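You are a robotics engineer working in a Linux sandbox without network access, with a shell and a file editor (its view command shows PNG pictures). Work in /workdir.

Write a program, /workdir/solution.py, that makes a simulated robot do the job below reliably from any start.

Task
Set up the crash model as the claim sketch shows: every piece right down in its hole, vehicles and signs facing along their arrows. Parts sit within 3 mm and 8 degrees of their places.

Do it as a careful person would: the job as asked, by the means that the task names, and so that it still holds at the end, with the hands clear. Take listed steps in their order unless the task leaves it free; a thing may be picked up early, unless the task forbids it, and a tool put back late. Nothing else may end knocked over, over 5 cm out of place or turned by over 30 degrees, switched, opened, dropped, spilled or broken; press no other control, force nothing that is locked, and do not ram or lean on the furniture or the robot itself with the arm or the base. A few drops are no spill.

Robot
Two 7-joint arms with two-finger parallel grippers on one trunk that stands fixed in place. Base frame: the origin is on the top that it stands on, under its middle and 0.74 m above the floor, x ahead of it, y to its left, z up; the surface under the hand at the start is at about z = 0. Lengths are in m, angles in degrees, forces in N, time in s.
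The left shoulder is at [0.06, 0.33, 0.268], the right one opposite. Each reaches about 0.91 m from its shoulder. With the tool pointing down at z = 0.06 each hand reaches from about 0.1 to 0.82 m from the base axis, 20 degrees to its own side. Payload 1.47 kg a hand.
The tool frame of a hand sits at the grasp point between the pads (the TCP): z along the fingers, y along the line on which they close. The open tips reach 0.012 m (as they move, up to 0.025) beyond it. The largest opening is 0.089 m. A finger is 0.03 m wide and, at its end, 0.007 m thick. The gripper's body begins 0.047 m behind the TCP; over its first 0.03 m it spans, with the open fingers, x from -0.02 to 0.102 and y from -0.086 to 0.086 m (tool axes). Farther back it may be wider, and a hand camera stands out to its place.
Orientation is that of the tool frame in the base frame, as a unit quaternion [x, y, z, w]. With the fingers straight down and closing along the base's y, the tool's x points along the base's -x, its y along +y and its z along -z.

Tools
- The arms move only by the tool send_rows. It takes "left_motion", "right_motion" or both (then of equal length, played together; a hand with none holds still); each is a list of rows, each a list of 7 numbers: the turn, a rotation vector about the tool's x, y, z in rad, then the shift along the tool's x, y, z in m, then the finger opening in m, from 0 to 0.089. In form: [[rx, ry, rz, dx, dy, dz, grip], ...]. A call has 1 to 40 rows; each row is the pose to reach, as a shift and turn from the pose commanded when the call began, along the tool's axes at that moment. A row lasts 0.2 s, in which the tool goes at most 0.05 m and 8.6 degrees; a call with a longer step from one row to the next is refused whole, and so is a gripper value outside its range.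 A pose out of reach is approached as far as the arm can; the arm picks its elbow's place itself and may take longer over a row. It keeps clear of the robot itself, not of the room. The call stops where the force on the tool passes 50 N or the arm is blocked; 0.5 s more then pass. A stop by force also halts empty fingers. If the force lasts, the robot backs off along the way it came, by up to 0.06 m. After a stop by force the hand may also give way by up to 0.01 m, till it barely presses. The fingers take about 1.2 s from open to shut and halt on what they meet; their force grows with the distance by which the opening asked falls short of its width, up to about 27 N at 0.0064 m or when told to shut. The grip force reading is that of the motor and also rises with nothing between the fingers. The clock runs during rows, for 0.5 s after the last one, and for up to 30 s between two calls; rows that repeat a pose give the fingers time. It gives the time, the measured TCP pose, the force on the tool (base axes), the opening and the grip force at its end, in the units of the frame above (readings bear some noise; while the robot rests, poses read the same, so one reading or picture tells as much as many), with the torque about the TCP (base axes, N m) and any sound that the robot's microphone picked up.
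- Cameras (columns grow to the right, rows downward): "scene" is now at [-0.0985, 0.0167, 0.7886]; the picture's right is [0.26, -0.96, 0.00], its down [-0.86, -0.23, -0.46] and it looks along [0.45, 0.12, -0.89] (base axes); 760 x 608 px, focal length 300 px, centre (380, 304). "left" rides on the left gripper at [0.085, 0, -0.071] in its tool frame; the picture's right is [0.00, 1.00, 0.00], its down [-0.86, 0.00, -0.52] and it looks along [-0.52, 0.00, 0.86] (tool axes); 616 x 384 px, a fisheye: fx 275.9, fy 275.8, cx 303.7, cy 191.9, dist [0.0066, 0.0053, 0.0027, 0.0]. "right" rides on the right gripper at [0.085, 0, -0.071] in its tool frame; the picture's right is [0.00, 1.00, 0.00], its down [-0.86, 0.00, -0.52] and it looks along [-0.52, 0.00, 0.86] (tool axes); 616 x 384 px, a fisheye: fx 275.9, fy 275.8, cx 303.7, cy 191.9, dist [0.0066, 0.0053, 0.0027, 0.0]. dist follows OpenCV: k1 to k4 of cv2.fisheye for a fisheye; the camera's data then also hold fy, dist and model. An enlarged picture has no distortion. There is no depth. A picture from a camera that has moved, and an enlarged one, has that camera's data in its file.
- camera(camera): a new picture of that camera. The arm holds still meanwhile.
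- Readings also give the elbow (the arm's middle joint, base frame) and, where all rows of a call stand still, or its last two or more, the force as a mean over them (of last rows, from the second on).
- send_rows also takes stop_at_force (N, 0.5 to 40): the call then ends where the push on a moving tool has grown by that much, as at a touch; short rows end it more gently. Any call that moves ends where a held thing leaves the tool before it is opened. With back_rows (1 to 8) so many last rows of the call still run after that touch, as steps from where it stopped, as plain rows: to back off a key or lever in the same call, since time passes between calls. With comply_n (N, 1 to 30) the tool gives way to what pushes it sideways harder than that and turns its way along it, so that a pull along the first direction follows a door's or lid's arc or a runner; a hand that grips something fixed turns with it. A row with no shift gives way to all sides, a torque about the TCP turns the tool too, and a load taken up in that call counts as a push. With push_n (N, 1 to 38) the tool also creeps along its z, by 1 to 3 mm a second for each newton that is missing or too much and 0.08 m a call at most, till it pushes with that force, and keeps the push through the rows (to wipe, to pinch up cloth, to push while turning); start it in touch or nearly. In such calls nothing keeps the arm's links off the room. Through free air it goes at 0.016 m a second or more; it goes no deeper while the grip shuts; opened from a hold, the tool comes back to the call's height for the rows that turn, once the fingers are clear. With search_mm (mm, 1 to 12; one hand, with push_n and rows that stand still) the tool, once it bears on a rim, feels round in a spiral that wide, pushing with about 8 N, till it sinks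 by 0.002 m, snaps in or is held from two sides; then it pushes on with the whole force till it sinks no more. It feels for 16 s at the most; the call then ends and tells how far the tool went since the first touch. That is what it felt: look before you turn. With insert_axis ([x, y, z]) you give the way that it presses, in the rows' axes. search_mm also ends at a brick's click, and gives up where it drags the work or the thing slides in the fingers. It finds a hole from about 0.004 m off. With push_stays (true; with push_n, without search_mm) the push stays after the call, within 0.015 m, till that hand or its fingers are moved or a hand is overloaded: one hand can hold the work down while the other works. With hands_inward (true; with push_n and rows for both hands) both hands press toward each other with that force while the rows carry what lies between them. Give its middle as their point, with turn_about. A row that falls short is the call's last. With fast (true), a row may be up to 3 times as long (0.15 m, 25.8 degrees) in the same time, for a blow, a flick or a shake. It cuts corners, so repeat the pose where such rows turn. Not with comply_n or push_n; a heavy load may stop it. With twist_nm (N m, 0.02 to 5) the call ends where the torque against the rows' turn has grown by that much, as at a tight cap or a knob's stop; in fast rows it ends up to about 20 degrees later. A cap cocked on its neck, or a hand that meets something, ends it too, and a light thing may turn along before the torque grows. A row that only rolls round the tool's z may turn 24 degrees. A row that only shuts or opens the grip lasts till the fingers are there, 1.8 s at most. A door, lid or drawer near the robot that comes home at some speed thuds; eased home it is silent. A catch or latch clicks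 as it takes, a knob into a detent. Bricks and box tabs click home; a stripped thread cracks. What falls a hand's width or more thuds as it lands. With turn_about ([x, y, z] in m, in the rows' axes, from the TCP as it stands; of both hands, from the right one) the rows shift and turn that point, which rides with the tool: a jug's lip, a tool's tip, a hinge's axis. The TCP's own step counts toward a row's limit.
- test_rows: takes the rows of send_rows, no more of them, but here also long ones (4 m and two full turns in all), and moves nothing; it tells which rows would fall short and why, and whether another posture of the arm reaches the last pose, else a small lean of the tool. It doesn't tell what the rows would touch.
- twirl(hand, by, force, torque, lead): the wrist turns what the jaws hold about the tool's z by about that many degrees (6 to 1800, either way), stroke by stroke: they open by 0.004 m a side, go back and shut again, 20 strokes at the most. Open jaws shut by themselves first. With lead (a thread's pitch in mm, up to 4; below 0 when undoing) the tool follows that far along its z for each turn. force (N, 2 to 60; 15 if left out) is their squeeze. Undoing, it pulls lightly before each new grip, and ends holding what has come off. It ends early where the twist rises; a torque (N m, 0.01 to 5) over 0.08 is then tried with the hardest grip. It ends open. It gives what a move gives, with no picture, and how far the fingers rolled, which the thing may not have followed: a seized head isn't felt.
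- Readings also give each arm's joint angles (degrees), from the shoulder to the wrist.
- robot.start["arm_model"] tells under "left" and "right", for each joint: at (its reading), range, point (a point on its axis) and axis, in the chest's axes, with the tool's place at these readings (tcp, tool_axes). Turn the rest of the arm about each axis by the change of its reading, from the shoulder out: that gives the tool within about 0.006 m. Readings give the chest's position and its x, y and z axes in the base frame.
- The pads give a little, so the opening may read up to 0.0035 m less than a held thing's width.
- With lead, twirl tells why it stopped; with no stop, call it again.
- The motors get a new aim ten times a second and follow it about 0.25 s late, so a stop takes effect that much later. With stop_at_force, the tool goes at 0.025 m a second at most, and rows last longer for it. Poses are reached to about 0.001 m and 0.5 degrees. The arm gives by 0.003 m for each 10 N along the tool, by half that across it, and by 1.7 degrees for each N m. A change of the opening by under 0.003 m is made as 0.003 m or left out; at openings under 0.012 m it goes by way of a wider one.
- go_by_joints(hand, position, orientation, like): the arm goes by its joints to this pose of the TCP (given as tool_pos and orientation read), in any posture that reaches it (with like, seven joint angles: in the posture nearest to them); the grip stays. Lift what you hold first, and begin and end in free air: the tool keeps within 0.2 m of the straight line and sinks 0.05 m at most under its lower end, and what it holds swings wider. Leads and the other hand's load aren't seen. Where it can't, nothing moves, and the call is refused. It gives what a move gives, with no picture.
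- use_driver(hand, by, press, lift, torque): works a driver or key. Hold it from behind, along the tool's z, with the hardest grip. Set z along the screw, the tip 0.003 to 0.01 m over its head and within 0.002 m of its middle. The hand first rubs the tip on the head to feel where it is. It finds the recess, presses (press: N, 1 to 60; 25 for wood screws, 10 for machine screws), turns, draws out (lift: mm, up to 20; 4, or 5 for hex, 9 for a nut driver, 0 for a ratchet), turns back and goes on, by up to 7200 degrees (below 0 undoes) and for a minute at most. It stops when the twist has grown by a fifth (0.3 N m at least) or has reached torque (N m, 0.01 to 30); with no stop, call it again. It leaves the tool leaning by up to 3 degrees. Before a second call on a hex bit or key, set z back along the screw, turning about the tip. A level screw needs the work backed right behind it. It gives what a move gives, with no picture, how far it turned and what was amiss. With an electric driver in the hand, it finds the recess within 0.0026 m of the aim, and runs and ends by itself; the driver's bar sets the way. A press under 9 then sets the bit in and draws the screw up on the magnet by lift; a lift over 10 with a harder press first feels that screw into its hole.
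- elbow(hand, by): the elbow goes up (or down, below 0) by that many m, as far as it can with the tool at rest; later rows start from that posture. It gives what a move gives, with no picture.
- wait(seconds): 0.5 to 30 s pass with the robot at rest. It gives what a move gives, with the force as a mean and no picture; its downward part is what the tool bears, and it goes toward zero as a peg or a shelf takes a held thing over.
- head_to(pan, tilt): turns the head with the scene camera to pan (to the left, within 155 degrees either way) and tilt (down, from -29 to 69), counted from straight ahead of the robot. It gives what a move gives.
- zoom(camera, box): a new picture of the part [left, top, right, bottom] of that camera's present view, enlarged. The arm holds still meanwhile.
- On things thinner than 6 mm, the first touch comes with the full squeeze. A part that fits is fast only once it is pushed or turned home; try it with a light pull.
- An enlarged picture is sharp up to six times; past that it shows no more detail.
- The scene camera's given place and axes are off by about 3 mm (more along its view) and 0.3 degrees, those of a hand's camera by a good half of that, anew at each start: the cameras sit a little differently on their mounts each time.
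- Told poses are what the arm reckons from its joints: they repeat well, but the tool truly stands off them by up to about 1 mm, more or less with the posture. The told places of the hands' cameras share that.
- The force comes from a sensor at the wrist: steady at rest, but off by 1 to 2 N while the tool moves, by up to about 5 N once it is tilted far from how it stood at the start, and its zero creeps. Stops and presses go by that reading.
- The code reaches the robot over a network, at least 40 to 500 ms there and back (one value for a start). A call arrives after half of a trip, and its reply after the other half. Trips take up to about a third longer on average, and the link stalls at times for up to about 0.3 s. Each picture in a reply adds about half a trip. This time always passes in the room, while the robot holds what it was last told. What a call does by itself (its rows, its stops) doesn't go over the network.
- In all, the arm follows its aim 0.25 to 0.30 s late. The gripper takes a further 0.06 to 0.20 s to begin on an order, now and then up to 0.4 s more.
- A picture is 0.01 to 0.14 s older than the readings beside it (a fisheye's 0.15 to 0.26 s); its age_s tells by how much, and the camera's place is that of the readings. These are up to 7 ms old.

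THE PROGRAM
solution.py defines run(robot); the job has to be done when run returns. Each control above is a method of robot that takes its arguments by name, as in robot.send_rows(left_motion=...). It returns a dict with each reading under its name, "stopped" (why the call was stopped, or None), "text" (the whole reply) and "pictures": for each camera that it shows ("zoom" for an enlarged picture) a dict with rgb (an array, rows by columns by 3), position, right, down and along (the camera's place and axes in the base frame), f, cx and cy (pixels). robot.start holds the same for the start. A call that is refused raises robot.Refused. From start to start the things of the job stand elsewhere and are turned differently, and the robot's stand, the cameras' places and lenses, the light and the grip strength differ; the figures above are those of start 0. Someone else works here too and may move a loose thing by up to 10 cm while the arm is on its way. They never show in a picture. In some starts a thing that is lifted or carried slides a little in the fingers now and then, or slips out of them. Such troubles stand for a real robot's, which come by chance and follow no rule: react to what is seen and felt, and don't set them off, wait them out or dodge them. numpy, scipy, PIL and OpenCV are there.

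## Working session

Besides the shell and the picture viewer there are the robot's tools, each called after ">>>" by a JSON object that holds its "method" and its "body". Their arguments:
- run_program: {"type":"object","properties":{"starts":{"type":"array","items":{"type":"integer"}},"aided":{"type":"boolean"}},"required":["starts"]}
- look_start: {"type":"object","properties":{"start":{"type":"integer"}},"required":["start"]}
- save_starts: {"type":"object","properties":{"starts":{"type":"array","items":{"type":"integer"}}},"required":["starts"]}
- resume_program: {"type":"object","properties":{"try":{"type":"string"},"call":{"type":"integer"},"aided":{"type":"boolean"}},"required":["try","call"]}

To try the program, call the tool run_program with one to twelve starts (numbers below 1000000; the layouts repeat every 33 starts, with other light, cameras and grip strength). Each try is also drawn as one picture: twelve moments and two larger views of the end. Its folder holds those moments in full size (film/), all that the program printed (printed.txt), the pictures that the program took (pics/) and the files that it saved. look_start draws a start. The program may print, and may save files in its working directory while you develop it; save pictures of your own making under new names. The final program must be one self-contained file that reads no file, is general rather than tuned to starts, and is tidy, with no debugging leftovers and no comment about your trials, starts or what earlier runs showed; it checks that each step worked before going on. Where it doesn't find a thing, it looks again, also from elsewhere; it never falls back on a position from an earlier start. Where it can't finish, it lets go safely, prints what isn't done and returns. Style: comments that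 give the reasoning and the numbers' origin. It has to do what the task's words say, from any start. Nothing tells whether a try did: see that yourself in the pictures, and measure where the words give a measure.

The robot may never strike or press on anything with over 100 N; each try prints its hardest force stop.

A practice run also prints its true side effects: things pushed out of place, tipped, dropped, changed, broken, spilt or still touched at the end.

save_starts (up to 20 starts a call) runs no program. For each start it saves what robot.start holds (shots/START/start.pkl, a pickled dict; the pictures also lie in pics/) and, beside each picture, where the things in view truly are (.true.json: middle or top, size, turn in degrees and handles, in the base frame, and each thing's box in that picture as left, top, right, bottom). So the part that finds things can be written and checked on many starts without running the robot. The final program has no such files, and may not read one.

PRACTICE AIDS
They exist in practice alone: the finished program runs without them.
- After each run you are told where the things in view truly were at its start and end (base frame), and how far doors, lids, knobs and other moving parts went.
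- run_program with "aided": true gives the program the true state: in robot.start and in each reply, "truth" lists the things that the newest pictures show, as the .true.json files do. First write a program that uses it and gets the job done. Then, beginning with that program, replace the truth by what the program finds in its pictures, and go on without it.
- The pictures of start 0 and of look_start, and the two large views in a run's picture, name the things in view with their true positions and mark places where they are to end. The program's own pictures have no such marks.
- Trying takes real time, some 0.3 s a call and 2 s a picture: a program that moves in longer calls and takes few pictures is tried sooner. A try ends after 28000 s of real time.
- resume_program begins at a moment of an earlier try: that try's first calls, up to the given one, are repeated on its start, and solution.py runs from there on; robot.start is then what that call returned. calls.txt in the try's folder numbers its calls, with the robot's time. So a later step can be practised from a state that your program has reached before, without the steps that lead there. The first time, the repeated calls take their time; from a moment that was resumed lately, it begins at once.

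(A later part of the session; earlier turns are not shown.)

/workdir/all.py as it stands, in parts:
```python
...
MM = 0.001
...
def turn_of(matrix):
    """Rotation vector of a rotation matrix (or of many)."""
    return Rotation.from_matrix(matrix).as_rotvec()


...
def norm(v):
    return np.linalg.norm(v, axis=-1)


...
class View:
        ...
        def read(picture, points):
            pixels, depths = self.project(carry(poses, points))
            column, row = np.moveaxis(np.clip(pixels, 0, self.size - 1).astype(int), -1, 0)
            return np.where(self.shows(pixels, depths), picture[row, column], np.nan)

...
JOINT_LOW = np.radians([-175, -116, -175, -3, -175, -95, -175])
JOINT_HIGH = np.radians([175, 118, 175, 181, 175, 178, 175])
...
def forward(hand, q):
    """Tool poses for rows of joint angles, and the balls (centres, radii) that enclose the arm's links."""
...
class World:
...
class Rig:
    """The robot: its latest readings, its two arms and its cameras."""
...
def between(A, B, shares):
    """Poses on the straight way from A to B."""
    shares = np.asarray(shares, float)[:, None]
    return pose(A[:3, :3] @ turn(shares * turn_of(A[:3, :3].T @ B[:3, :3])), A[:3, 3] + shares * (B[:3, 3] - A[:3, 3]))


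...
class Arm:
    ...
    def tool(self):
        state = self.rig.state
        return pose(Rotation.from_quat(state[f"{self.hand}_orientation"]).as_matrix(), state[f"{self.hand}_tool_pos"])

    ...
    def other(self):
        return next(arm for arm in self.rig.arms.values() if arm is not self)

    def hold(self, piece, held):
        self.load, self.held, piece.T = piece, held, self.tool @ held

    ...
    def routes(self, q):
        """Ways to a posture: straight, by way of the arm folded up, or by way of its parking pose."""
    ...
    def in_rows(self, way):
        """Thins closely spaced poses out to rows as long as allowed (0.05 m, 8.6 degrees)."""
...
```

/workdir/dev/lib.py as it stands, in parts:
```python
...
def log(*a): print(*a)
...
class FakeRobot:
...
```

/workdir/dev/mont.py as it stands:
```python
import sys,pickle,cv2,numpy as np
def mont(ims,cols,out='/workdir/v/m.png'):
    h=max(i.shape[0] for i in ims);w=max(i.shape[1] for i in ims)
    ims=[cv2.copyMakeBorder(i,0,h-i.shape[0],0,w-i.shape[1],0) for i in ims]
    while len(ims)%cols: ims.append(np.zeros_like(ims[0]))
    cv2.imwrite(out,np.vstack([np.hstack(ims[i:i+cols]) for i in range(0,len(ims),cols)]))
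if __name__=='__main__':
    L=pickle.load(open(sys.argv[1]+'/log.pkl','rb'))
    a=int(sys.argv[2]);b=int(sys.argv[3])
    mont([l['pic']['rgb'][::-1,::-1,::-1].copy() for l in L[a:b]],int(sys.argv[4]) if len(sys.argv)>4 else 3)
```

```bash
cd /workdir; cat dev/sum.sh; bash dev/sum.sh 031_start217 031_start225 031_start231 031_start203 031_start224 031_start226 031_start223 2>&1 | cut -c1-190 | head -90
```

```text
#!/bin/bash
# sum.sh run... : one line per move
for r in "$@"; do echo "== $r"; grep -h "MOVE\|in hand\|sits?\|pushed\|SETBACK\|no way\|no plan\|REVIEW\|END\|unwound\|stopped\|FAULT\|searched" /workdir/runs/$r/log.txt | sed 's/^\[[0-9]*\] *//' | awk '/^MOVE/{s=$0; sub(/tip \[[^]]*\] /,"",s); sub(/^MOVE /,"",s); printf "\n%s:",s; next} /in hand/{printf " %s",$4; next} /pushed/{printf " L%s",$3; next} /sits/{ if ($0 !~ /scene/) {for(i=1;i<=NF;i++) if($i=="share") printf " C%s",$(i+1)}; next} /^no plan/{if ($0!=last) printf " [%s]",$0; last=$0; next} {printf " [%s]",substr($0,1,70)}'; echo; done
== 031_start217

car up 1.00 right w24 lean 10/10 cost 2.6 -> OWN t=245: 0.86 0.78 0.80 L-0.1 C0.71
pickup up 1.00 right w26 lean 0/-0 cost 2.7 -> OWN t=302: 0.82 0.80 0.89 L-0.5 C0.86
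van up -0.10 left w72 lean 44/44 cost 8.9 -> flat [ 0.  -1.  -0.1] t=350: 0.88 0.79 [stopped: send_rows stopped in row 6 (left hand): the force on the tool]
van up -0.10 left w72 lean 56/-40 cost 11.1 -> OWN t=425: 0.83 0.82 0.84 L0.3 C0.89
bus up 0.96 left w26 lean 64/63 cost 10.7 -> flat [0.3 0.  1. ] t=476: 0.83 0.94 0.90 L-0.7 C0.93
bus up 1.00 right w24 lean -0/-0 cost 2.1 -> OWN t=552: 0.83 0.85 0.89 L0.3 C0.89
marker up 1.00 right w14 lean -10/-10 cost 3.2 -> OWN t=601: 0.91 0.81 0.82 L0.2 C0.94
hydrant up 1.00 left w15 lean -15/-15 cost 4.6 -> OWN t=651: 0.87 0.83 0.90 L0.3 C0.89
barrel up 1.00 left w15 lean -10/-10 cost 4.0 -> OWN t=710: 0.78 0.96 0.97 L-1.1 C0.88
barrel up 1.00 left w15 lean -15/-15 cost 3.4 -> OWN t=763: 0.91 0.91 0.84 L-0.6 C0.93
stop sign up 1.00 left w5 lean -10/-10 cost 2.2 -> OWN t=810: 0.82 0.80 0.82 L0.3 C0.83
stop sign up 1.00 left w5 lean -10/-10 cost 2.3 -> OWN t=860: 0.80 0.79 0.84 L0.5 C0.91
speed sign up 1.00 left w5 lean -20/-20 cost 2.7 -> OWN t=911: 0.91 0.85 0.81 L-1.1 C0.90
school sign up 1.00 left w5 lean -10/-10 cost 2.8 -> OWN t=968: 0.88 0.77 0.82 L-0.2 C0.83
tree up 1.00 left w32 lean -10/-10 cost 3.5 -> OWN t=1031: 0.73 0.87 0.88 L0.4 C0.92
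tree up 1.00 left w32 lean -20/-20 cost 3.8 -> OWN t=1080: 0.87 0.92 0.88 L0.7 C0.90
lamp up 1.00 left w13 lean -10/-10 cost 3.3 -> OWN t=1127: 0.91 0.82 0.95 L-0.3 C0.95 [REVIEW t=1174] C0.89 [END [] 1205.0]
== 031_start225

car up -0.15 left w68 lean 59/-40 cost 15.3 -> OWN t=225: 0.73 0.83 0.87 L-0.3 C0.84
pickup up 1.00 right w26 lean -20/-20 cost 4.3 -> OWN t=269: 0.83 0.85 0.82 L0.1 C0.88
van up -0.10 left w72 lean 45/44 cost 12.5 -> flat [ 0.   1.  -0.1] t=315: 0.92 0.92 [stopped: send_rows stopped in row 6 (left hand): the force on the tool]
van up -0.10 left w72 lean -35/60 cost 10.2 -> OWN t=399: 0.78 0.81 0.78 L0.3 C0.87
bus up 0.96 right w24 lean -17/0 cost 3.0 -> OWN t=439: 0.91 0.90 0.94 L0.8 C0.87
marker up 1.00 right w14 lean -20/-20 cost 3.2 -> OWN t=486: 0.98 0.94 0.91 L0.1 C0.95
hydrant up -0.03 left w16 lean -33/-33 cost 10.5 -> flat [-1.  0. -0.] t=518: 0.95 0.78 [stopped: send_rows stopped in row 6 (left hand): the force on the tool]
hydrant up -0.03 left w15 lean 62/-30 cost 10.2 -> OWN t=622: 0.81 0.85 0.81 L2.1 C0.99
barrel up 1.00 left w15 lean -15/-15 cost 3.1 -> OWN t=659: 0.85 0.93 0.91 L-0.4 C0.91
barrel up 1.00 left w15 lean -15/-15 cost 3.2 -> OWN t=700: 0.82 0.90 0.90 L7.5 L-0.0 C0.94
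stop sign up 1.00 left w5 lean -10/-10 cost 2.2 -> OWN t=750: [searched 30: 0.60 -> 0.92] 0.92 0.89 0.87 L-0.8 C0.91
stop sign up 1.00 left w5 lean -20/-20 cost 2.5 -> OWN t=789: 0.90 0.81 0.87 L0.5 C0.94
speed sign up 1.00 left w5 lean -10/-10 cost 2.6 -> OWN t=828: [SETBACK Setback('the speed sign slipped out') ] [stopped: send_rows stopped in row 1 (left hand): the held thing left t]
speed sign up 1.00 left w22 lean -10/-10 cost 2.8 -> OWN t=904: 0.84 0.93 0.88 L-0.5 C0.93
school sign up 1.00 right w5 lean -10/-10 cost 3.2 -> OWN t=944: 0.87 0.89 0.87 L-0.2 C0.86
tree up 1.00 right w32 lean -18/-20 cost 3.6 -> OWN t=992: 0.78 0.88 0.85 L0.9 C0.92
tree up 0.21 right w32 lean 58/-20 cost 7.3 -> OWN t=1031: 0.71 0.90 0.84 L0.1 C0.92
lamp up 1.00 right w13 lean -20/-20 cost 3.3 -> OWN t=1074: 0.96 0.91 0.91 L-0.5 C0.91 [REVIEW t=1108] C0.95 C0.84 [END [] 1146.7]
== 031_start231

car up 1.00 right w68 lean -10/-10 cost 5.3 -> OWN t=188: 0.86 0.92 0.90 L-0.4 C0.85
pickup up 1.00 right w24 lean -30/-30 cost 4.3 -> OWN t=230: 0.87 0.76 0.79 L-0.9 C0.86
van up 0.94 right w24 lean 20/-0 cost 2.8 -> OWN t=272: [stopped: send_rows stopped in row 2 (right hand): the held thing left ] [SETBACK Setback('the van slipped out') ]
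van up -0.09 left w39 lean 21/21 cost 5.6 -> flat [ 0.   1.  -0.1] t=362: 0.88 0.85 [stopped: send_rows stopped in row 6 (left hand): the force on the tool]
van up -0.09 left w72 lean -35/60 cost 11.2 -> OWN t=419: 0.87 0.77 0.82 L0.4 C0.88
bus up 0.95 left w24 lean 17/0 cost 5.5 -> OWN t=457: 0.89 0.89 0.88 L0.7 C0.92
marker up 1.00 left w14 lean -20/-20 cost 3.1 -> OWN t=507: 0.94 0.87 0.90 L-0.1 C0.93
hydrant up 1.00 left w15 lean -30/-30 cost 4.9 -> OWN t=543: 0.93 0.93 0.89 L0.6 C0.96
barrel up 1.00 left w15 lean -15/-15 cost 3.2 -> OWN t=583: 0.85 0.92 0.88 L6.5 L-1.3 C0.91
barrel up 1.00 left w15 lean -15/-15 cost 3.4 -> OWN t=633: 0.92 0.92 [SETBACK Setback('the barrel slipped out') ] [stopped: send_rows stopped in row 1 (left hand): the held thing left t] C0
stop sign up 1.00 left w5 lean -10/-10 cost 2.2 -> OWN t=687: 0.84 [searched 30: 0.65 -> 0.80] 0.80 0.91 L-0.9 C0.92
stop sign up 1.00 left w5 lean -10/-10 cost 2.7 -> OWN t=731: 0.88 0.74 0.84 L-0.3 C0.90
speed sign up 1.00 left w5 lean -20/-20 cost 3.0 -> OWN t=772: 0.86 0.76 0.85 L-0.3 C0.91
school sign up 1.00 left w5 lean -10/-10 cost 2.7 -> OWN t=817: 0.84 0.73 0.81 L1.4 C0.89
tree up 1.00 left w32 lean -9/-10 cost 3.5 -> OWN t=864: 0.87 0.88 [stopped: send_rows stopped in row 1 (left hand): the held thing left t] [SETBACK Setback('the tree slipped out') ]
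tree up -0.03 left w68 lean 2/2 cost 6.3 -> flat [-1.   0.2 -0. ] t=907: [stopped: send_rows stopped in row 2 (left hand): the force on the tool] 0.88 0.92 [stopped: send_rows stopped in row
tree up -0.01 right w32 lean 52/-40 cost 8.2 -> OWN t=942: 0.72 0.91 0.86 L6.9 L-1.8 C0.93
tree up 1.00 right w32 lean -20/-20 cost 3.6 -> OWN t=996: 0.91 0.93 0.91 L0.9 C0.89
lamp up 1.00 right w13 lean -10/-10 cost 3.3 -> OWN t=1058: 0.94 0.97 0.97 L0.5 C0.96 [REVIEW t=1106] C0.94 [END [] 1129.2]
== 031_start203

car up 1.00 left w24 lean -40/-40 cost 6.9 -> OWN t=217: [SETBACK Setback('the car is not where it was') ]
car up 0.73 left w68 lean -37/-41 cost 6.1 -> flat [ 0.  -0.6  0.8] t=263: 0.85 0.90 [stopped: send_rows stopped in row 6 (left hand): the force on the tool]
car up 0.77 left w24 lean 60/50 cost 8.6 -> OWN t=304: 0.87 0.86 0.81 L0.3 C0.73
pickup up 1.00 left w26 lean -0/0 cost 3.1 -> OWN t=356: 0.85 0.81 0.93 L-0.5 C0.88
van up 0.94 left w24 lean -10/10 cost 2.5 -> OWN t=408: 0.88 0.88 0.93 L0.7 C0.89
bus up 0.86 left w24 lean 31/0 cost 4.3 -> OWN t=460: [SETBACK Setback('the bus is not where it was') ]
bus up -0.08 left w43 lean -40/50 cost 5.9 -> flat [1. 0. 0.] t=518: 0.77 0.80 [stopped: send_rows stopped in row 6 (left hand): the force on the tool]
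bus up -0.00 left w24 lean 60/-30 cost 6.7 -> OWN t=557: 0.82 0.85 0.83 L-0.2 C0.89
marker up 1.00 left w14 lean -10/-10 cost 3.0 -> OWN t=602: 0.95 0.88 0.92 L-0.4 C0.96
hydrant up 1.00 left w15 lean -20/-20 cost 4.3 -> OWN t=651: 0.94 0.94 0.97 L1.0 C0.79
barrel up 1.00 left w15 lean -15/-15 cost 4.1 -> OWN t=705: 0.75 0.97 0.88 L-0.1 C0.93
barrel up 1.00 left w15 lean -20/-20 cost 3.6 -> OWN t=755: 0.92 0.95 0.94 L-0.3 C0.92
stop sign up 1.00 left w5 lean -10/-10 cost 2.2 -> OWN t=812: 0.84 0.83 0.83 L0.9 C0.92
stop sign up 1.00 left w5 lean -10/-10 cost 2.5 -> OWN t=866: 0.85 0.86 0.86 L0.2 C0.96
speed sign up 1.00 left w5 lean -20/-20 cost 2.7 -> OWN t=911: 0.87 0.85 0.82 L-0.5 C0.91
school sign up 1.00 left w5 lean -10/-10 cost 2.4 -> OWN t=967: 0.86 0.84 0.85 L-0.2 C0.84
tree up 1.00 left w32 lean -10/-10 cost 3.5 -> OWN t=1024: 0.86 0.92 0.85 L0.6 C0.93
tree up 1.00 left w32 lean -20/-20 cost 4.3 -> OWN t=1079: 0.82 0.87 0.88 L1.1 C0.88
lamp up 1.00 left w13 lean -10/-10 cost 3.3 -> OWN t=1120: 0.95 0.90 0.89 L-0.5 C0.94 [REVIEW t=1167] C0.89 C0.90 [END [] 1205.0]
== 031_start224

car up 1.00 left w24 lean -40/-40 cost 5.8 -> OWN t=195: 0.87 0.85 0.92 L0.0 C0.83
pickup up 1.00 left w24 lean -10/-10 cost 3.0 -> OWN t=241: 0.87 0.84 0.84 L-0.1 C0.84
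van up 0.94 left w26 lean -0/-20 cost 3.8 -> OWN t=278: 0.93 0.84 0.84 L-0.1 C0.93
bus up 0.96 right w24 lean -37/-20 cost 4.5 -> OWN t=320: 0.84 0.88 0.87 L-0.2 C0.90
marker up 1.00 right w14 lean -20/-20 cost 3.2 -> OWN t=370: 0.96 0.93 0.90 L0.4 C0.96
hydrant up 1.00 left w15 lean -15/-15 cost 4.6 -> OWN t=404: 0.93 0.96 0.94 L0.3 C0.88
barrel up 1.00 left w15 lean -15/-15 cost 3.2 -> OWN t=448: [SETBACK Setback("the barrel didn't come between the pads") ]
```

```bash
cd /workdir; grep -a -n -B22 -A25 "passed its limit" runs/031_start226/log.txt | cut -c1-200; grep -a -n "blocked\|STUCK\|unwound" runs/031_start*/log.txt | cut -c1-200
```

```text
458-[228]   examined barrel as barrel 0.90 [ 179.3 -132.     8.3] moved 2.3 up -0.07 gap -0.3 plain
459-[228]     rival 0.00
460-[229]   replan barrel up -0.07 left w15 tip [4. 5. 8.] lean 59/-35 cost 13.2 -> OWN
461-[229]   posture off [ 62.  -9. -47.  -0. -14.   2.  12.] links 100 mm
462-[229]   posture off [ -17. -110.   41.   -2.  168.  133.  -73.] links 36 mm
463-[229]   bearings right [ 0.1 -0.9 -0.8] 0.3 deg
464-[230]   picture 100 left t=697
465-[230]     refit holder share 0.89 [-2.29  3.39  0.4 ] [-0.05  0.48 -0.1 ]
466-[230]   examined barrel as barrel 0.96 [ 179.4 -133.3    8.4] moved 1.2 up -0.06 gap -0.3 plain
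467-[230]     rival 0.00
468-[230]   replan barrel up -0.06 left w15 tip [4. 5. 8.] lean 58/-35 cost 10.5 -> OWN
469-[230]   gripped True gap 14.8 of 15.0 off [ 0.15 -0.44 -0.52]
470-[230]   picture 101 left t=707
471-[230]   in hand: share 0.85 moved [-0.32 -0.03  0.03] [1.33 0.96 0.64]
472-[230]   put barrel up -0.07 left w15 tip [4. 4. 8.] lean 58/-36 cost 2.6 -> OWN
473-[231]   posture off [-14. -13.  12.   1.  12.  -5. -10.] links 73 mm
474-[231]   picture 102 left t=716
475-[231]   in hand: share 0.87 moved [ 0.39  0.48 -0.23] [ 0.37  0.06 -0.04]
476-[231]     refit board share 0.85 [ 1.    1.09 -0.22] [ 0.04  0.15 -0.01]
477-[231]   picture 103 left t=720
478-[231]   in hand: share 0.76 moved [ 0.15  0.29 -0.15] [-0.74  0.06 -0.02]
479-[231]     refit board share 0.91 [-0.3  -0.33  0.18] [-0.01 -0.09  0.01]
480:[231]   stopped: send_rows stopped in row 8 (left hand): the force on the tool passed its limit at 50 N (the readings are from after the stop); the commanded pose is now the measured one
481-[231]   pushed: left 1.6 drift [-0.33 -1.99 -9.97] [-0.16  0.09 -0.06] force [-0.4, 0.4, 0.9]
482-[231]     eased [-0.3  0.9  2.7] [-0.1, -1.6, -0.2]
483-[231]   bearings left [-0.3  0.8  2.7] 0.0 deg
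484-[231]   picture 104 left t=729
485-[231]     refit board share 0.93 [-0.08  0.04 -0.1 ] [-0.01  0.06  0.02]
486-[231]     refit holder share 0.40 [ 1.89 -6.6   0.24] [ 0.59 -0.3   0.69]
487-[231]   sits? barrel left share 0.91 [-0.02 -0.22 -0.  ] [-0.95  0.76 -0.03]
488-[242] MOVE stop sign up 1.00 left w5 tip [ 0. -3. 37.] lean -10/-10 cost 2.3 -> OWN t=729
489-[242]   posture off [-149.  -99.  122.   -3.   43.    8.  -21.] links 85 mm
490-[242]   bearings left [ 1.32  0.76 -0.6 ] 0.3 deg
491-[242]   picture 105 left t=744
492-[242]     refit board share 0.89 [-0.5   0.67  0.15] [-0.03  0.13 -0.08]
493-[242]     refit holder share 0.96 [0.35 1.76 0.22] [0.31 0.29 0.02]
494-[243]   examined stop sign as stop sign 0.63 [ 375.  -192.    46.2] moved 0.5 up 1.00 gap -0.0 
495-[243]     rival 0.37
496-[243]     trued 0.87 -> 0.88 [ 0.02  0.19 -0.53]
497-[243] SETBACK Setback('the stop sign has to be seen from another side') 
498-[243]   posture off [-41.  -1.  35.   0.   6.   0.  -6.] links 100 mm
499-[243]   posture off [ 50. -12. -45.  -2. -31.  10.  26.] links 100 mm
500-[243]   bearings left [ 0.1  0.1 -1.2] 0.1 deg
501-[243]   picture 106 right t=759
502-[243]     refit holder share 0.92 [ 0.46 -0.24 -0.31] [-0.16  0.23  0.13]
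503-[248]   examined stop sign as stop sign 0.93 [ 374.8 -191.9   46.2] moved 0.7 up 1.00 gap 0.2 plain
504-[248]     rival 0.17
505-[248]     trued 0.93 -> 0.92 [-0.05 -0.05 -0.19]
runs/031_start223/log.txt:417:[133]   unwound [  4.  -4.  30. 124.  27.  59.  83.] [ 11.  -4.  24. 124.  26.  59.  84.]
runs/031_start224/log.txt:582:[231]   stopped: send_rows stopped in row 2 (left hand): the arm was blocked (forearm on something outside); the commanded pose is now the measured one
runs/031_start224/log.txt:595:[232]   stopped: send_rows stopped in row 2 (left hand): the arm was blocked (forearm on something outside); the commanded pose is now the measured one
runs/031_start226/log.txt:233:[91]   unwound [115. -56. -25. 162. -68.  92. 115.] [121. -58. -28. 162. -70.  97. 117.]
runs/031_start226/log.txt:280:[99]   unwound [ 64.  -6.   9. 116.  21.  76.  69.] [ 66.  -6.   8. 116.  21.  75.  69.]
```

```bash
cd /workdir; sed -n 545,640p runs/031_start224/log.txt | cut -c1-190
```

```text
[171]     eased [-0.9 -0.2  0. ] [2.4, -1.5, -2.1]
[171]   picture 117 left t=755
[171]     refit board share 0.89 [-0.83  0.23 -0.2 ] [-0.08  0.01  0.09]
[171]     refit holder share 0.55 [-1.37  2.35  0.65] [ 0.44 -0.38  0.56]
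[172]   sits? speed sign left share 0.93 [ 0.35  0.29 -0.49] [ 0.58 -0.05  0.22]
[208] MOVE school sign up -0.07 left w14 tip [ 1.  0. 14.] lean 16/16 cost 6.7 -> flat [ 1.  -0.  -0.1] t=755
[208]   posture off [-26.  13.  52.  -3. -55.   9.  23.] links 100 mm
[208]   bearings left [-2.87 -0.51 -1.97] 0.3 deg
[208]   picture 118 left t=791
[208]     refit holder share 0.73 [-0.94 -3.31 -0.02] [ 0.49 -0.01  0.14]
[208]   examined school sign as school sign 0.92 [ 389.4 -376.1    4.7] moved 1.5 up -0.06 gap -0.8 plain
[208]     rival 0.00
[208]     trued 0.92 -> 0.92 [-0.02 -0.02  0.04]
[229]   replan school sign up -0.07 left w14 tip [ 1.  0. 14.] lean 16/16 cost 5.6 -> flat [ 1.  -0.  -0.1]
[229]   gripped True gap 13.9 of 14.0 off [-0.57  0.23  0.29]
[229]   picture 119 left t=821
[229]   in hand: share 0.92 moved [-0.5   0.06  0.43] [ 0.44 -0.25  0.56]
[230]   put school sign up -0.07 left w14 tip [ 1.  0. 13.] lean 16/16 cost 4.7 -> flat [ 1.  -0.  -0.1]
[230]   posture off [ -8.   3.  17.  -2. -13.   3.   5.] links 90 mm
[230]   picture 120 left t=830
[230]   in hand: share 0.94 moved [ 0.58 -0.94  0.04] [0.31 0.94 0.07]
[230]   stopped: send_rows stopped in row 6 (left hand): the force on the tool changed by as much as was asked; the commanded pose now lies on the row's line, as far along as the tool got
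[230]   missed by 3.2 mm 0.2 deg [ 55.  56.  27.  64. -27.  80. 172.]
[230]   picture 121 left t=840
[230]     refit holder share 0.96 [-0.13  2.38 -0.46] [-0.26 -0.1   0.03]
[230]   examined school sign as school sign 0.94 [ 279.4 -221.8   23.1] moved 0.8 up -0.06 gap 0.0 plain
[230]     rival 0.00
[230]     trued 0.94 -> 0.92 [0.01 0.01 0.06]
[231] MOVE school sign up -0.07 left w5 tip [ 7.  0. 15.] lean 59/-35 cost 10.1 -> OWN t=840
[231]   posture off [ 22. -15. -28.  -4. -27.  -9.  39.] links 1 mm
[231]   bearings left [-0.36 -0.65  1.1 ] 0.2 deg
[231]   picture 122 left t=851
[231]     refit holder share 0.92 [ 2.59 -0.36 -0.03] [-0.09 -0.01  0.34]
[231]   examined school sign as school sign 0.81 [ 281.8 -223.1   22.9] moved 2.9 up -0.06 gap -0.1 plain
[231]     rival 0.00
[231]     trued 0.81 -> 0.77 [-0.06 -0.25 -0.29]
[231]   replan school sign up -0.07 left w5 tip [ 8.  0. 13.] lean 59/-35 cost 9.2 -> OWN
[231]   stopped: send_rows stopped in row 2 (left hand): the arm was blocked (forearm on something outside); the commanded pose is now the measured one
[231]   missed by 27.8 mm 1.8 deg [ 24.  46.  30. 133. -34. -42. -19.]
[231]   gripped False gap 16.4 of 5.0 off [ 2.97 14.11 23.78]
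[231] SETBACK Setback("the school sign didn't come between the pads") 
[232] MOVE school sign up -0.07 left w5 tip [ 8.  0. 13.] lean 59/-35 cost 9.3 -> OWN t=856
[232]   posture off [ 23. -16. -29.  -4. -30.  -9.  42.] links -3 mm
[232]   bearings left [-0.3   0.96 -1.96] 0.4 deg
[232]   picture 123 left t=859
[232]     refit holder share 0.93 [ 0.05 -0.27  0.05] [ 0.02 -0.02  0.03]
[232]   examined school sign as school sign 0.86 [ 281.9 -223.3   23.1] moved 0.8 up -0.06 gap 0.0 plain
[232]     rival 0.00
[232]     trued 0.86 -> 0.83 [-0.05 -0.18 -0.24]
[232]   replan school sign up -0.07 left w5 tip [ 7.  0. 15.] lean 59/-35 cost 9.1 -> OWN
[232]   stopped: send_rows stopped in row 2 (left hand): the arm was blocked (forearm on something outside); the commanded pose is now the measured one
[232]   missed by 41.0 mm 1.7 deg [ 21.  44.  32. 134. -36. -42. -17.]
[232]   gripped False gap 16.7 of 5.0 off [ 4.65 18.69 36.18]
[232] SETBACK Setback("the school sign didn't come between the pads") 
[233]   posture off [-61.  -5.  50.   0.  11.   1. -10.] links 100 mm
[233]   picture 124 scene t=876
[233]   still there? board 0.86
[233]   still there? holder 0.92
[233]   still there? holder 0.79
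[233]   still there? sketch 0.82
[233]   still there? leaflet 0.81
[233] MOVE school sign up -0.07 left w5 tip [ 8.  0. 15.] lean 64/-30 cost 10.5 -> OWN t=876
[233]   posture off [ 0. -0. -1. -0. -1. -0.  1.] links 25 mm
[233]   picture 125 left t=885
[233]     refit holder share 0.91 [-1.3   0.77 -0.05] [ 0.08  0.03 -0.04]
[234]   examined school sign as school sign 0.88 [ 280.6 -222.8   23. ] moved 1.5 up -0.05 gap -0.1 plain
[234]     rival 0.00
[234]     trued 0.88 -> 0.82 [-0.05 -0.55 -0.52]
[234]   replan school sign up -0.07 left w5 tip [ 9.  0. 14.] lean 64/-30 cost 9.5 -> OWN
[234]   gripped True gap 4.7 of 5.0 off [-2.96  0.18  1.28]
[234]   picture 126 left t=894
[234]   in hand: share 0.76 moved [0.3  0.27 0.75] [0.06 0.63 0.09]
[234]   put school sign up -0.07 left w5 tip [ 9.  0. 13.] lean 64/-31 cost 1.0 -> OWN
[234]   posture off [-15.   2.  21.  -1. -10.   3.   7.] links 100 mm
[234]   picture 127 left t=900
[234]   in hand: share 0.79 moved [-0.16  0.    0.67] [ 0.2 -0.3 -0. ]
[234]     refit board share 0.80 [ 2.34 -2.23 -0.06] [0.08 0.04 1.01]
[234]   picture 128 left t=904
[234]   in hand: share 0.96 moved [-0.02  0.09 -0.21] [-0.04 -0.83 -0.12]
[234]     refit board share 0.69 [-0.07  1.64  0.  ] [-0.04  0.05  0.01]
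[235]   pushed: left 8.6 drift [ 0.34 -1.79 -3.48] [ 1.36 -0.05  0.24] force [-1.1, -3.1, 8.0]
[235]     eased [-0.5  1.4  0.2] [-0.9, -3.2, 3.3]
[235]   bearings left [-0.5  1.3  0.2] 0.2 deg
[235]   picture 129 left t=914
[235]   in hand: share 0.97 moved [ 0.42 -0.05  0.18] [-0.42 -1.73 -0.21]
[235]     refit board share 0.71 [-0.06 -0.37  0.06] [-0.    0.01  0.01]
[235]   pushed: left 9.3 drift [ 0.28 -0.61 -2.54] [0.98 0.17 0.04] force [-1.2, -2.9, 8.3]
[235]     eased [-0.6  0.5 -0.5] [-0.7, -2.6, 2.3]
[235]   picture 130 left t=923
[235]   in hand: share 0.97 moved [ 0.46 -0.3   0.31] [-0.1  -1.19 -0.08]
[235]     refit board share 0.74 [0.1  0.22 0.08] [-0.01  0.    0.02]
[235]   pushed: left 0.2 drift [ -0.1   -0.48 -12.16] [ 0.69 -0.32  0.  ] force [-0.9, -2.9, 5.5]
[235]     eased [0.1 0.1 0.1] [-0.5, -4.3, 0.3]
[235]   bearings left [ 0.07  1.31 -0.58] 0.3 deg
[235]   picture 131 left t=933
[235]     refit board share 0.77 [-0.25 -0.18 -0.17] [-0.1  0.1 -0. ]
```

```bash
cd /workdir; bash dev/sum.sh 031_start224 031_start226 031_start223 2>&1 | cut -c1-170 | tail -52; grep -a "refit board" runs/031_start224/log.txt | awk -F'[][]' '{split($4,a," "); if (a[1]^2+a[2]^2>6) print NR, $0}' | cut -c1-120
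```

```text
stop sign up 1.00 right w5 lean -10/-10 cost 2.2 -> OWN t=624: 0.83 0.85 0.86 L-0.1 C0.82
stop sign up 1.00 left w5 lean -10/-10 cost 3.0 -> OWN t=666: 0.78 0.82 0.87 L-0.5 C0.94
speed sign up 1.00 left w5 lean -20/-20 cost 2.7 -> OWN t=709: 0.86 0.81 0.87 L-1.1 C0.93
school sign up -0.07 left w14 lean 16/16 cost 6.7 -> flat [ 1.  -0.  -0.1] t=755: 0.92 0.94 [stopped: send_rows stopped in row 6 (left hand): the force on the tool]
school sign up -0.07 left w5 lean 59/-35 cost 10.1 -> OWN t=840: [stopped: send_rows stopped in row 2 (left hand): the arm was blocked (] [SETBACK Setback("the school sig
school sign up -0.07 left w5 lean 59/-35 cost 9.3 -> OWN t=856: [stopped: send_rows stopped in row 2 (left hand): the arm was blocked (] [SETBACK Setback("the school sign
school sign up -0.07 left w5 lean 64/-30 cost 10.5 -> OWN t=876: 0.76 0.79 0.96 L8.6 0.97 L9.3 0.97 L0.2 C0.95
tree up 1.00 left w32 lean -20/-20 cost 3.5 -> OWN t=933: 0.90 0.91 0.93 L1.7 C0.90
tree up 1.00 left w32 lean -10/-10 cost 3.6 -> OWN t=969: 0.78 0.91 0.86 L0.3 C0.94
lamp up 1.00 left w13 lean -10/-10 cost 3.4 -> OWN t=1006: 0.95 0.84 0.93 L0.4 C0.94 [REVIEW t=1044] C0.87 [END [] 1067.8]
== 031_start226

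car up 1.00 left w68 lean 50/50 cost 14.5 -> OWN t=187: 0.88 0.72 0.78 L-0.7 C0.87
pickup up 1.00 right w26 lean -10/-10 cost 3.5 -> OWN t=242: [unwound [115. -56. -25. 162. -68.  92. 115.] [121. -58. -28. 162. -70.] 0.85 0.82 0.85 L-0.7 C0.90
van up 0.94 left w24 lean -20/0 cost 2.9 -> OWN t=295: [SETBACK Setback("the van didn't come between the pads") ]
van up 0.94 left w24 lean -10/10 cost 1.0 -> OWN t=317: [unwound [ 64.  -6.   9. 116.  21.  76.  69.] [ 66.  -6.   8. 116.  21.] 0.94 0.87 0.92 L0.9 C0.90
bus up 0.96 left w24 lean -14/-30 cost 4.6 -> OWN t=356: 0.87 0.79 0.85 L0.3 C0.88
marker up 1.00 left w14 lean -10/-10 cost 3.1 -> OWN t=400: 0.95 0.88 0.87 L0.2 C0.97
hydrant up 1.00 left w15 lean -15/-15 cost 3.6 -> OWN t=439: 0.93 0.85 0.95 L1.0 C0.84 [no plan for barrel]
barrel up 1.00 left w15 lean -15/-15 cost 3.2 -> OWN t=478: 0.84 0.93 0.93 L-0.2 C0.93
barrel up -0.09 right w24 lean 0/-0 cost 7.9 -> ROUGH t=524: [searched 30: 0.67 -> 0.55] 0.67 0.89 [stopped: send_rows stopped in row 6 (right hand): the force on the too
barrel up -0.09 right w18 lean -15/-15 cost 5.5 -> flat [-0.7  0.7 -0.1] t=581: 0.92 [searched 30: 0.67 -> 0.61] 0.67 [stopped: send_rows stopped in row 6 (right hand): t
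barrel up -0.08 right w15 lean -40/55 cost 19.3 -> OWN t=672: 0.85 0.87 0.76 [stopped: send_rows stopped in row 8 (left hand): the force on the tool] L1.6 C0.91
stop sign up 1.00 left w5 lean -10/-10 cost 2.3 -> OWN t=729: [SETBACK Setback('the stop sign has to be seen from another side') ]
stop sign up 1.00 right w5 lean -10/-10 cost 2.3 -> OWN t=759: 0.90 0.85 0.93 L0.1 C0.88
stop sign up 1.00 right w5 lean -10/-10 cost 2.6 -> OWN t=792: 0.86 0.78 0.79 L-0.4 C0.93
speed sign up 1.00 left w5 lean -20/-20 cost 3.6 -> OWN t=831: 0.87 0.90 0.87 L-0.1 C0.88
school sign up 1.00 left w5 lean -20/-20 cost 2.9 -> OWN t=875: 0.81 0.80 0.83 L-0.1 C0.81
tree up 0.24 right w32 lean 48/-30 cost 7.4 -> OWN t=923: 0.91 0.93 0.92 L0.8 C0.92
tree up 1.00 left w32 lean -20/-20 cost 4.2 -> OWN t=963: 0.84 0.85 0.82 L1.0 C0.85
lamp up 1.00 left w13 lean -20/-20 cost 3.4 -> OWN t=1004: 0.96 0.80 0.92 L0.3 C0.94 [REVIEW t=1040] C0.87 [END [] 1063.1]
== 031_start223

car up 1.00 right w24 lean 10/10 cost 3.3 -> OWN t=191: 0.86 0.83 0.79 L0.0 C0.76
pickup up 1.00 right w26 lean -0/-0 cost 2.4 -> OWN t=238: 0.85 0.80 0.93 L-0.5 C0.89
van up 1.00 left w24 lean 10/10 cost 4.1 -> OWN t=284: 0.89 0.79 0.88 L0.7 C0.91
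bus up 0.96 right w24 lean 24/40 cost 4.7 -> OWN t=343: [stopped: send_rows stopped in row 2 (right hand): the held thing left ] [SETBACK Setback('the bus slipped out') ]
bus up -0.07 left w43 lean -40/50 cost 6.2 -> flat [1. 0. 0.] t=400: [SETBACK Setback('the bus is not where it was') ]
bus up -0.07 left w43 lean -40/50 cost 6.2 -> flat [1. 0. 0.] t=432: 0.75 0.78 [stopped: send_rows stopped in row 6 (left hand): the force on the tool]
bus up 0.00 right w24 lean -40/51 cost 6.8 -> OWN t=469: 0.82 0.94 0.91 L1.8 C0.88
marker up 1.00 right w14 lean -20/-20 cost 3.2 -> OWN t=520: 0.94 [no way] [no way] 0.89 0.93 L0.0 C0.98
hydrant up 1.00 left w15 lean -15/-15 cost 4.8 -> OWN t=582: [unwound [  4.  -4.  30. 124.  27.  59.  83.] [ 11.  -4.  24. 124.  26.] 0.86 0.91 0.90 L7.3 L1.3 C0.94
barrel up 1.00 left w15 lean -30/-30 cost 4.1 -> OWN t=646: 0.93 0.92 0.88 L-1.0 C0.92
barrel up 1.00 left w15 lean -30/-30 cost 4.2 -> OWN t=688: 0.87 0.90 0.92 L-0.6 C0.91
stop sign up 1.00 left w5 lean 0/0 cost 2.3 -> OWN t=729: 0.78 0.75 0.82 L1.9 C0.90
stop sign up 1.00 left w5 lean -10/-10 cost 2.3 -> OWN t=779: 0.87 0.84 0.86 L-3.6 C0.62 C0.90
speed sign up 1.00 left w5 lean -10/-10 cost 2.6 -> OWN t=820: [searched 30: 0.42 -> 0.91] 0.91 0.82 0.85 L-1.2 C0.85
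school sign up 1.00 right w5 lean -10/-10 cost 4.7 -> OWN t=870: 0.81 0.83 0.84 L-0.3 C0.86 [no plan for tree]
tree up 1.00 left w32 lean -10/-10 cost 4.2 -> OWN t=923: 0.77 0.81 0.72 L-0.4 C0.88
lamp up 1.00 left w13 lean -20/-20 cost 3.4 -> OWN t=972: 0.90 0.89 0.96 L-0.2 C0.95
tree up 0.24 left w39 lean -40/-40 cost 12.5 -> ROUGH t=1011: 0.84 0.96 [stopped: send_rows stopped in row 6 (left hand): the force on the tool]
tree up 0.25 left w32 lean 47/-30 cost 8.1 -> OWN t=1063: 0.80 0.90 0.90 L0.8 C0.91 [REVIEW t=1105] C0.94 C0.86 [END [] 1146.7]
1 [55]     refit board share 0.67 [ 2.66 -1.83  0.  ] [-0.    0.13  0.45]
2 [67]     refit board share 0.85 [-2.49  1.54  0.03] [ 0.01 -0.13 -0.07]
15 [114]     refit board share 0.90 [ 2.79 -1.43 -0.26] [-0.1  -0.28 -0.25]
24 [130]     refit board share 0.92 [-3.25 -0.05  0.27] [0.21 0.13 0.02]
26 [135]     refit board share 0.68 [2.9  0.04 0.06] [-0.21 -0.28 -0.44]
27 [138]     refit board share 0.99 [-2.63  1.19 -0.08] [0.18 0.06 0.3 ]
38 [159]     refit board share 0.75 [-0.39 -4.29  0.09] [-0.33  0.4   0.24]
42 [170]     refit board share 0.61 [ 1.76 -4.39  0.42] [ 0.08 -0.14  0.23]
43 [171]     refit board share 0.93 [-1.44  5.76 -0.76] [ 0.14 -0.24 -0.27]
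46 [234]     refit board share 0.80 [ 2.34 -2.23 -0.06] [0.08 0.04 1.01]
54 [242]     refit board share 0.97 [ 0.85 -2.31 -0.35] [-0.41  0.06  0.08]
64 [249]     refit board share 0.98 [-1.22  2.62  0.21] [ 0.05 -0.33  0.07]
```

```bash
cd /workdir; sed -n 1,14p runs/031_start224/calls.txt | cut -c1-400; wc runs/031_start224/calls.txt; cat dev/lib.py
```

```text
1 1.4 s send_rows
2 2.9 s send_rows
3 3.0 s test_rows
4 7.5 s send_rows
5 7.6 s test_rows
6 11.2 s send_rows
7 14.7 s send_rows
8 15.8 s wait
9 15.9 s zoom
10 18.4 s test_rows
11 21.6 s send_rows
12 22.8 s wait
13 22.9 s zoom
14 23.9 s test_rows
  681  2724 13419 runs/031_start224/calls.txt
import glob,sys,pickle,os
def source(upto='z'):
    return ''.join(open(f).read() for f in sorted(glob.glob('/workdir/src/*.py')) if os.path.basename(f)[0]<=upto)
exec(compile(source(),'/workdir/all.py','exec'))
open('/workdir/all.py','w').write(source())
np.set_printoptions(precision=3,suppress=True,linewidth=170)
sys.path.insert(0,'/workdir/dev')
from mont import mont
NAMES={'model car':'car','model pickup':'pickup','model van':'van','model bus':'bus','impact marker':'marker','model hydrant':'hydrant','model barrel':'barrel','stop sign':'stop sign','speed limit sign':'speed sign','school sign':'school sign','model tree':'tree','model street lamp':'lamp'}
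def cam_of(p): return pose(Rotation.from_matrix(np.column_stack([p['right'],p['down'],p['along']])).as_matrix(),p['position'])
def overlay(view,items,scale=1,crop=None,flip=True,reach=3,plain=False):
    im=np.clip(view.rgb,0,255).astype(np.uint8)[:,:,::-1].copy()
    im=(255*(im/255.)**0.75).astype(np.uint8)
    im=cv2.resize(im,None,fx=scale,fy=scale,interpolation=cv2.INTER_CUBIC)
    allp=[]
    for shape,T in items:
        pts,n,tg,w,inner=view.edges(shape,T,reach)
        px=view.project(carry(T,pts))[0]
        for p,t,ww,nn in zip(px,tg,w,n):
            ok=ww>0.25 and abs((p-t)@nn)<1.3
            q=(p+0.5)*scale-0.5
            cv2.circle(im,(int(q[0]*16),int(q[1]*16)),12,(0,255,0) if ok else (255,0,255),-1,cv2.LINE_AA,4)
        allp.append(view.project(carry(T,shape.corners))[0])
    if crop:
        p=allp[0]; c=((p.min(0)+p.max(0))/2*scale).astype(int); h=int((p.max(0)-p.min(0)).max()*scale*0.58)+4
        im=cv2.getRectSubPix(im,(2*h,2*h),(float(c[0]),float(c[1]))); im=cv2.resize(im,(crop,crop),interpolation=cv2.INTER_AREA if 2*h>crop else cv2.INTER_CUBIC)
    return im[::-1,::-1].copy() if flip else im
import json,time
def rect(v,T,xr,yr,s):
    P=grid(np.arange(yr[1],yr[0],-1/s)-.5/s,np.arange(xr[0],xr[1],1/s)+.5/s,[0])[:,[1,0,2]]*MM
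    uv,d=v.project(carry(T,P)); n=int(round((xr[1]-xr[0])*s))
    return cv2.remap(v.rgb,uv.reshape(-1,n,2).astype(np.float32),None,cv2.INTER_LINEAR)
def loadpic(path):
    j=json.load(open(path+'.json')); j={k:(np.array(v) if isinstance(v,list) else v) for k,v in j.items()}; j['rgb']=cv2.imread(path+'.png')[:,:,::-1].copy(); return j
def wire(v,items,gamma=0.6):
    im=np.clip(v.rgb,0,255).astype(np.uint8)[:,:,::-1].copy(); im=(255*(im/255.)**gamma).astype(np.uint8)
    for sh,T in items:
        for so in sh.solids:
            px,d=v.project(carry(T,so.corners))
            if d.min()>0.012: cv2.polylines(im,[cv2.convexHull((px*16).astype(np.int32))],True,(0,255,0),1,cv2.LINE_AA,4)
    return im
def log(*a): print(*a)
def keep(*a): pass
class FakeRobot:
    class Refused(Exception): pass
    def __init__(s,st): s.start=st
def restore(run,n):
    """rig and view as they were at picture n of a run"""
    d=pickle.load(open('/workdir/runs/%s/v%03d.pkl'%(run,n),'rb')); d['pic']['rgb']=cv2.imdecode(d['pic']['rgb'],1)
    w=World(); rig=Rig(FakeRobot(dict(d['state'],pictures={})),w); w.middle=d['middle']
    for t,(k,T,m) in zip([w.board,*w.holders,w.sketch,w.leaflet,*w.pieces],d['things']): t.T,t.measured=T,m
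    v=View(d['pic'],d['camera'],d['gain']); v.name=d['name']; v.body=[(TRUNK,pose())]+[p for a in rig.arms.values() for p in a.parts(v.name)]
    rig.expect(v); v.d=d
    return rig,v
def truth(n):
    out=[]
    for cam in ('scene','left','right'):
        j=json.load(open('/workdir/shots/%d/pics/000_%s.true.json'%(n%33,cam)))
        for t in (j if isinstance(j,list) else j['things']):
            if not any(t['name']==o['name'] and norm(np.array(t['centre'])-o['centre'])<1e-3 for o in out): out.append(t)
    return out
```

```bash
cd /workdir; grep -a -h "posture off" runs/029_start*/log.txt runs/031_start*/log.txt runs/028_start*/log.txt| sed -E 's/.*links (-?[0-9]+) mm/\1/' | python -c "
import sys,numpy as np
a=np.array([float(x) for x in sys.stdin]); print(len(a),[(t,(a<t).sum()) for t in (-10,0,5,10,20,30,50)])"; grep -a -n "links \(-[0-9]*\|[0-9]\|1[0-5]\) mm" runs/029_start*/log.txt runs/031_start*/log.txt runs/028_start*/log.txt | cut -c1-140
```

```text
1147 [(-10, np.int64(2)), (0, np.int64(4)), (5, np.int64(6)), (10, np.int64(7)), (20, np.int64(12)), (30, np.int64(19)), (50, np.int64(37))]
runs/029_start167/log.txt:655:[240]   posture off [-21.  -0.  22.  -1.  -6.   6.   5.] links 11 mm
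runs/029_start178/log.txt:664:[263]   posture off [-95. -47.  86.  -4.  43.  27. -28.] links -9 mm
runs/029_start187/log.txt:216:[140]   posture off [-36.   3.  37.  -1.  -8.   5.   5.] links 8 mm
runs/031_start203/log.txt:220:[94]   posture off [ 79. -92. -98.  19.  93.  94. -91.] links 2 mm
runs/031_start223/log.txt:685:[202]   posture off [  52.  -61.  -72.   14. -171.  133.  133.] links -24 mm
runs/031_start224/log.txt:574:[231]   posture off [ 22. -15. -28.  -4. -27.  -9.  39.] links 1 mm
runs/031_start224/log.txt:587:[232]   posture off [ 23. -16. -29.  -4. -30.  -9.  42.] links -3 mm
runs/031_start225/log.txt:374:[219]   posture off [112.  53. -72.  14.  68. 141. -63.] links -24 mm
```

```bash
cd /workdir; cat > dev/ikdata.py <<'E'
exec(open('/workdir/dev/lib.py').read())
import re
def light(run,n):
    d=pickle.load(open('/workdir/runs/%s/v%03d.pkl'%(run,n),'rb'))
    w=World(); rig=Rig(FakeRobot(dict(d['state'],pictures={})),w); w.middle=d['middle']
    for t,(k,T,m) in zip([w.board,*w.holders,w.sketch,w.leaflet,*w.pieces],d['things']): t.T,t.measured=T,m
    for h,(k,held) in d['held'].items():
        if k:
            a=rig.arms[h]; p=min((p for p in w.pieces if p.kind==k and p.T is not None),key=lambda p:norm((p.T-a.tool@held)[:3,3])); a.hold(p,held); a.grip=0
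    return rig
out=[]
for run in sorted(os.listdir('runs')):
    if not run.startswith(('031','029','028')) or not os.path.exists('runs/%s/log.txt'%run): continue
    L=open('runs/%s/log.txt'%run,errors='ignore').read().splitlines()
    pics=[(i,int(l.split()[2]),l.split()[3]) for i,l in enumerate(L) if len(l.split())>3 and l.split()[1]=='picture']
    for (i,n,h0),(j,m,h) in zip(pics,pics[1:]):
        mid=L[i+1:j]; offs=[l for l in mid if 'posture off' in l]
        if h=='scene' or len(offs)!=1 or any(k in l for l in mid for k in ('missed','unwound','rise','test of','gripped','pushed')): continue
        try: r0,r1=light(run,n),light(run,m)
        except Exception as e: continue
        a,b=r0.arms[h],r1.arms[h]
        if norm((a.other.tool-b.other.tool)[:3,3])>0.01 or norm((a.tool-b.tool)[:3,3])<0.02: continue
        off=np.radians([float(x) for x in re.findall(r'-?\d+\.?',offs[0].split('off')[1])[:7]])
        a.grip=0 if a.load else b.gap
        q=b.joints-off; way=next((w for w in a.routes(q) if w is not None),None)
        if way is None: continue
        out.append(dict(run=run,n=n,hand=h,q0=a.joints,q1=b.joints,q=q,way=a.in_rows([*way,b.tool]),T0=a.tool,dt=r1.state['time_s']-r0.state['time_s']))
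pickle.dump(out,open('dev/ik.pkl','wb')); print(len(out))
E
time OMP_NUM_THREADS=1 python dev/ikdata.py; python - <<'E'
import pickle
s=pickle.load(open('/workdir/shots/0/start.pkl','rb')); print(s['arm_model']['left'])
E
```

```text
662
{'at': [77.46, -33.71, -53.78, 129.0, -27.74, 74.4, -143.19], 'range': [[-175.0, 175.0], [-116.0, 118.0], [-175.0, 175.0], [-3.0, 181.0], [-175.0, 175.0], [-95.0, 178.0], [-175.0, 175.0]], 'point': [[0.06, 0.33, 0.0], [0.06, 0.33, 0.0], [0.0247, 0.4887, 0.2438], [0.0716, 0.4727, 0.261], [0.372, 0.2926, 0.235], [0.372, 0.2926, 0.235], [0.4328, 0.247, 0.1381]], 'axis': [[0.0, 0.0, -1.0], [0.9762, 0.2171, 0.0], [0.1205, -0.5417, -0.8319], [0.4312, 0.7834, -0.4477], [-0.7707, 0.5778, 0.2687], [0.6, 0.8, 0.0007], [-0.0006, -0.0004, 1.0]], 'slides': [False, False, False, False, False, False, False], 'tcp': [0.4329, 0.2471, -0.0117], 'tool_axes': [[-1.0, 0.001, -0.0006], [0.001, 1.0, 0.0004], [0.0006, 0.0004, -1.0]]}
real	0m14.642s
user	0m11.694s
sys	0m0.655s
```

```bash
cd /workdir; cat > dev/ikfit.py <<'E'
exec(open('/workdir/dev/lib.py').read())
D=pickle.load(open('dev/ik.pkl','rb'))
def jac(h,q):
    T=forward(h,np.vstack([q,q+1e-5*np.eye(7)]))[0]
    return T[0],np.hstack([(T[1:,:3,3]-T[0,:3,3]),turn_of(T[1:,:3,:3]@T[0,:3,:3].T)]).T/1e-5
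HOME={'left':np.radians([77.5,-33.7,-53.8,129,-27.7,74.4,-143.2]),'right':np.radians([81,-29.4,-51.7,130,-24,70.9,-138.5])}
def sim(d,W=np.ones(7),pull=None,sub=2):
    q=d['q0'].copy(); h=d['hand']; prev=d['T0']
    for T in d['way']:
        for G in between(prev,T,np.arange(1,sub+1)/sub):
            for it in range(2):
                A,J=jac(h,q); e=np.concatenate([(G-A)[:3,3],turn_of(G[:3,:3]@A[:3,:3].T)])
                Jw=J*W; P=W[:,None]*(Jw.T@np.linalg.inv(Jw@Jw.T+1e-5*np.eye(6)))
                dq=P@e
                if pull and it==0: z=pull(q,d); dq+=z-P@(J@z)
                q=np.clip(q+dq,JOINT_LOW,JOINT_HIGH)
        prev=T
    return q
def elbow(h,q): return forward(h,q)[1][3]
def report(name,f,sel=D[::3]):
    e=np.array([norm(elbow(d['hand'],f(d))-elbow(d['hand'],d['q1'])) for d in sel])/MM
    print('%-28s'%name,np.percentile(e,[25,50,75,90,97]).round(0),flush=True); return e
if __name__=='__main__':
    report('planned',lambda d:d['q'])
    report('min norm',sim)
    for k in (0.01,0.03): report('pull home %g'%k,lambda d:sim(d,pull=lambda q,d:k*(HOME[d['hand']]-q)))
    for k in (0.01,0.03): report('pull mid %g'%k,lambda d:sim(d,pull=lambda q,d:k*((JOINT_LOW+JOINT_HIGH)/2-q)))
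E
time OMP_NUM_THREADS=1 python dev/ikfit.py
```

```text
planned                      [ 11.  29.  79. 158. 277.]
min norm                     [ 1.  1.  3.  4. 17.]
pull home 0.01               [  8.  15.  26.  41. 111.]
pull home 0.03               [ 20.  36.  62.  86. 168.]
pull mid 0.01                [  1.   4.  13.  30. 107.]
pull mid 0.03                [  3.  10.  28.  65. 138.]
real	0m31.196s
user	0m31.048s
sys	0m0.091s
```

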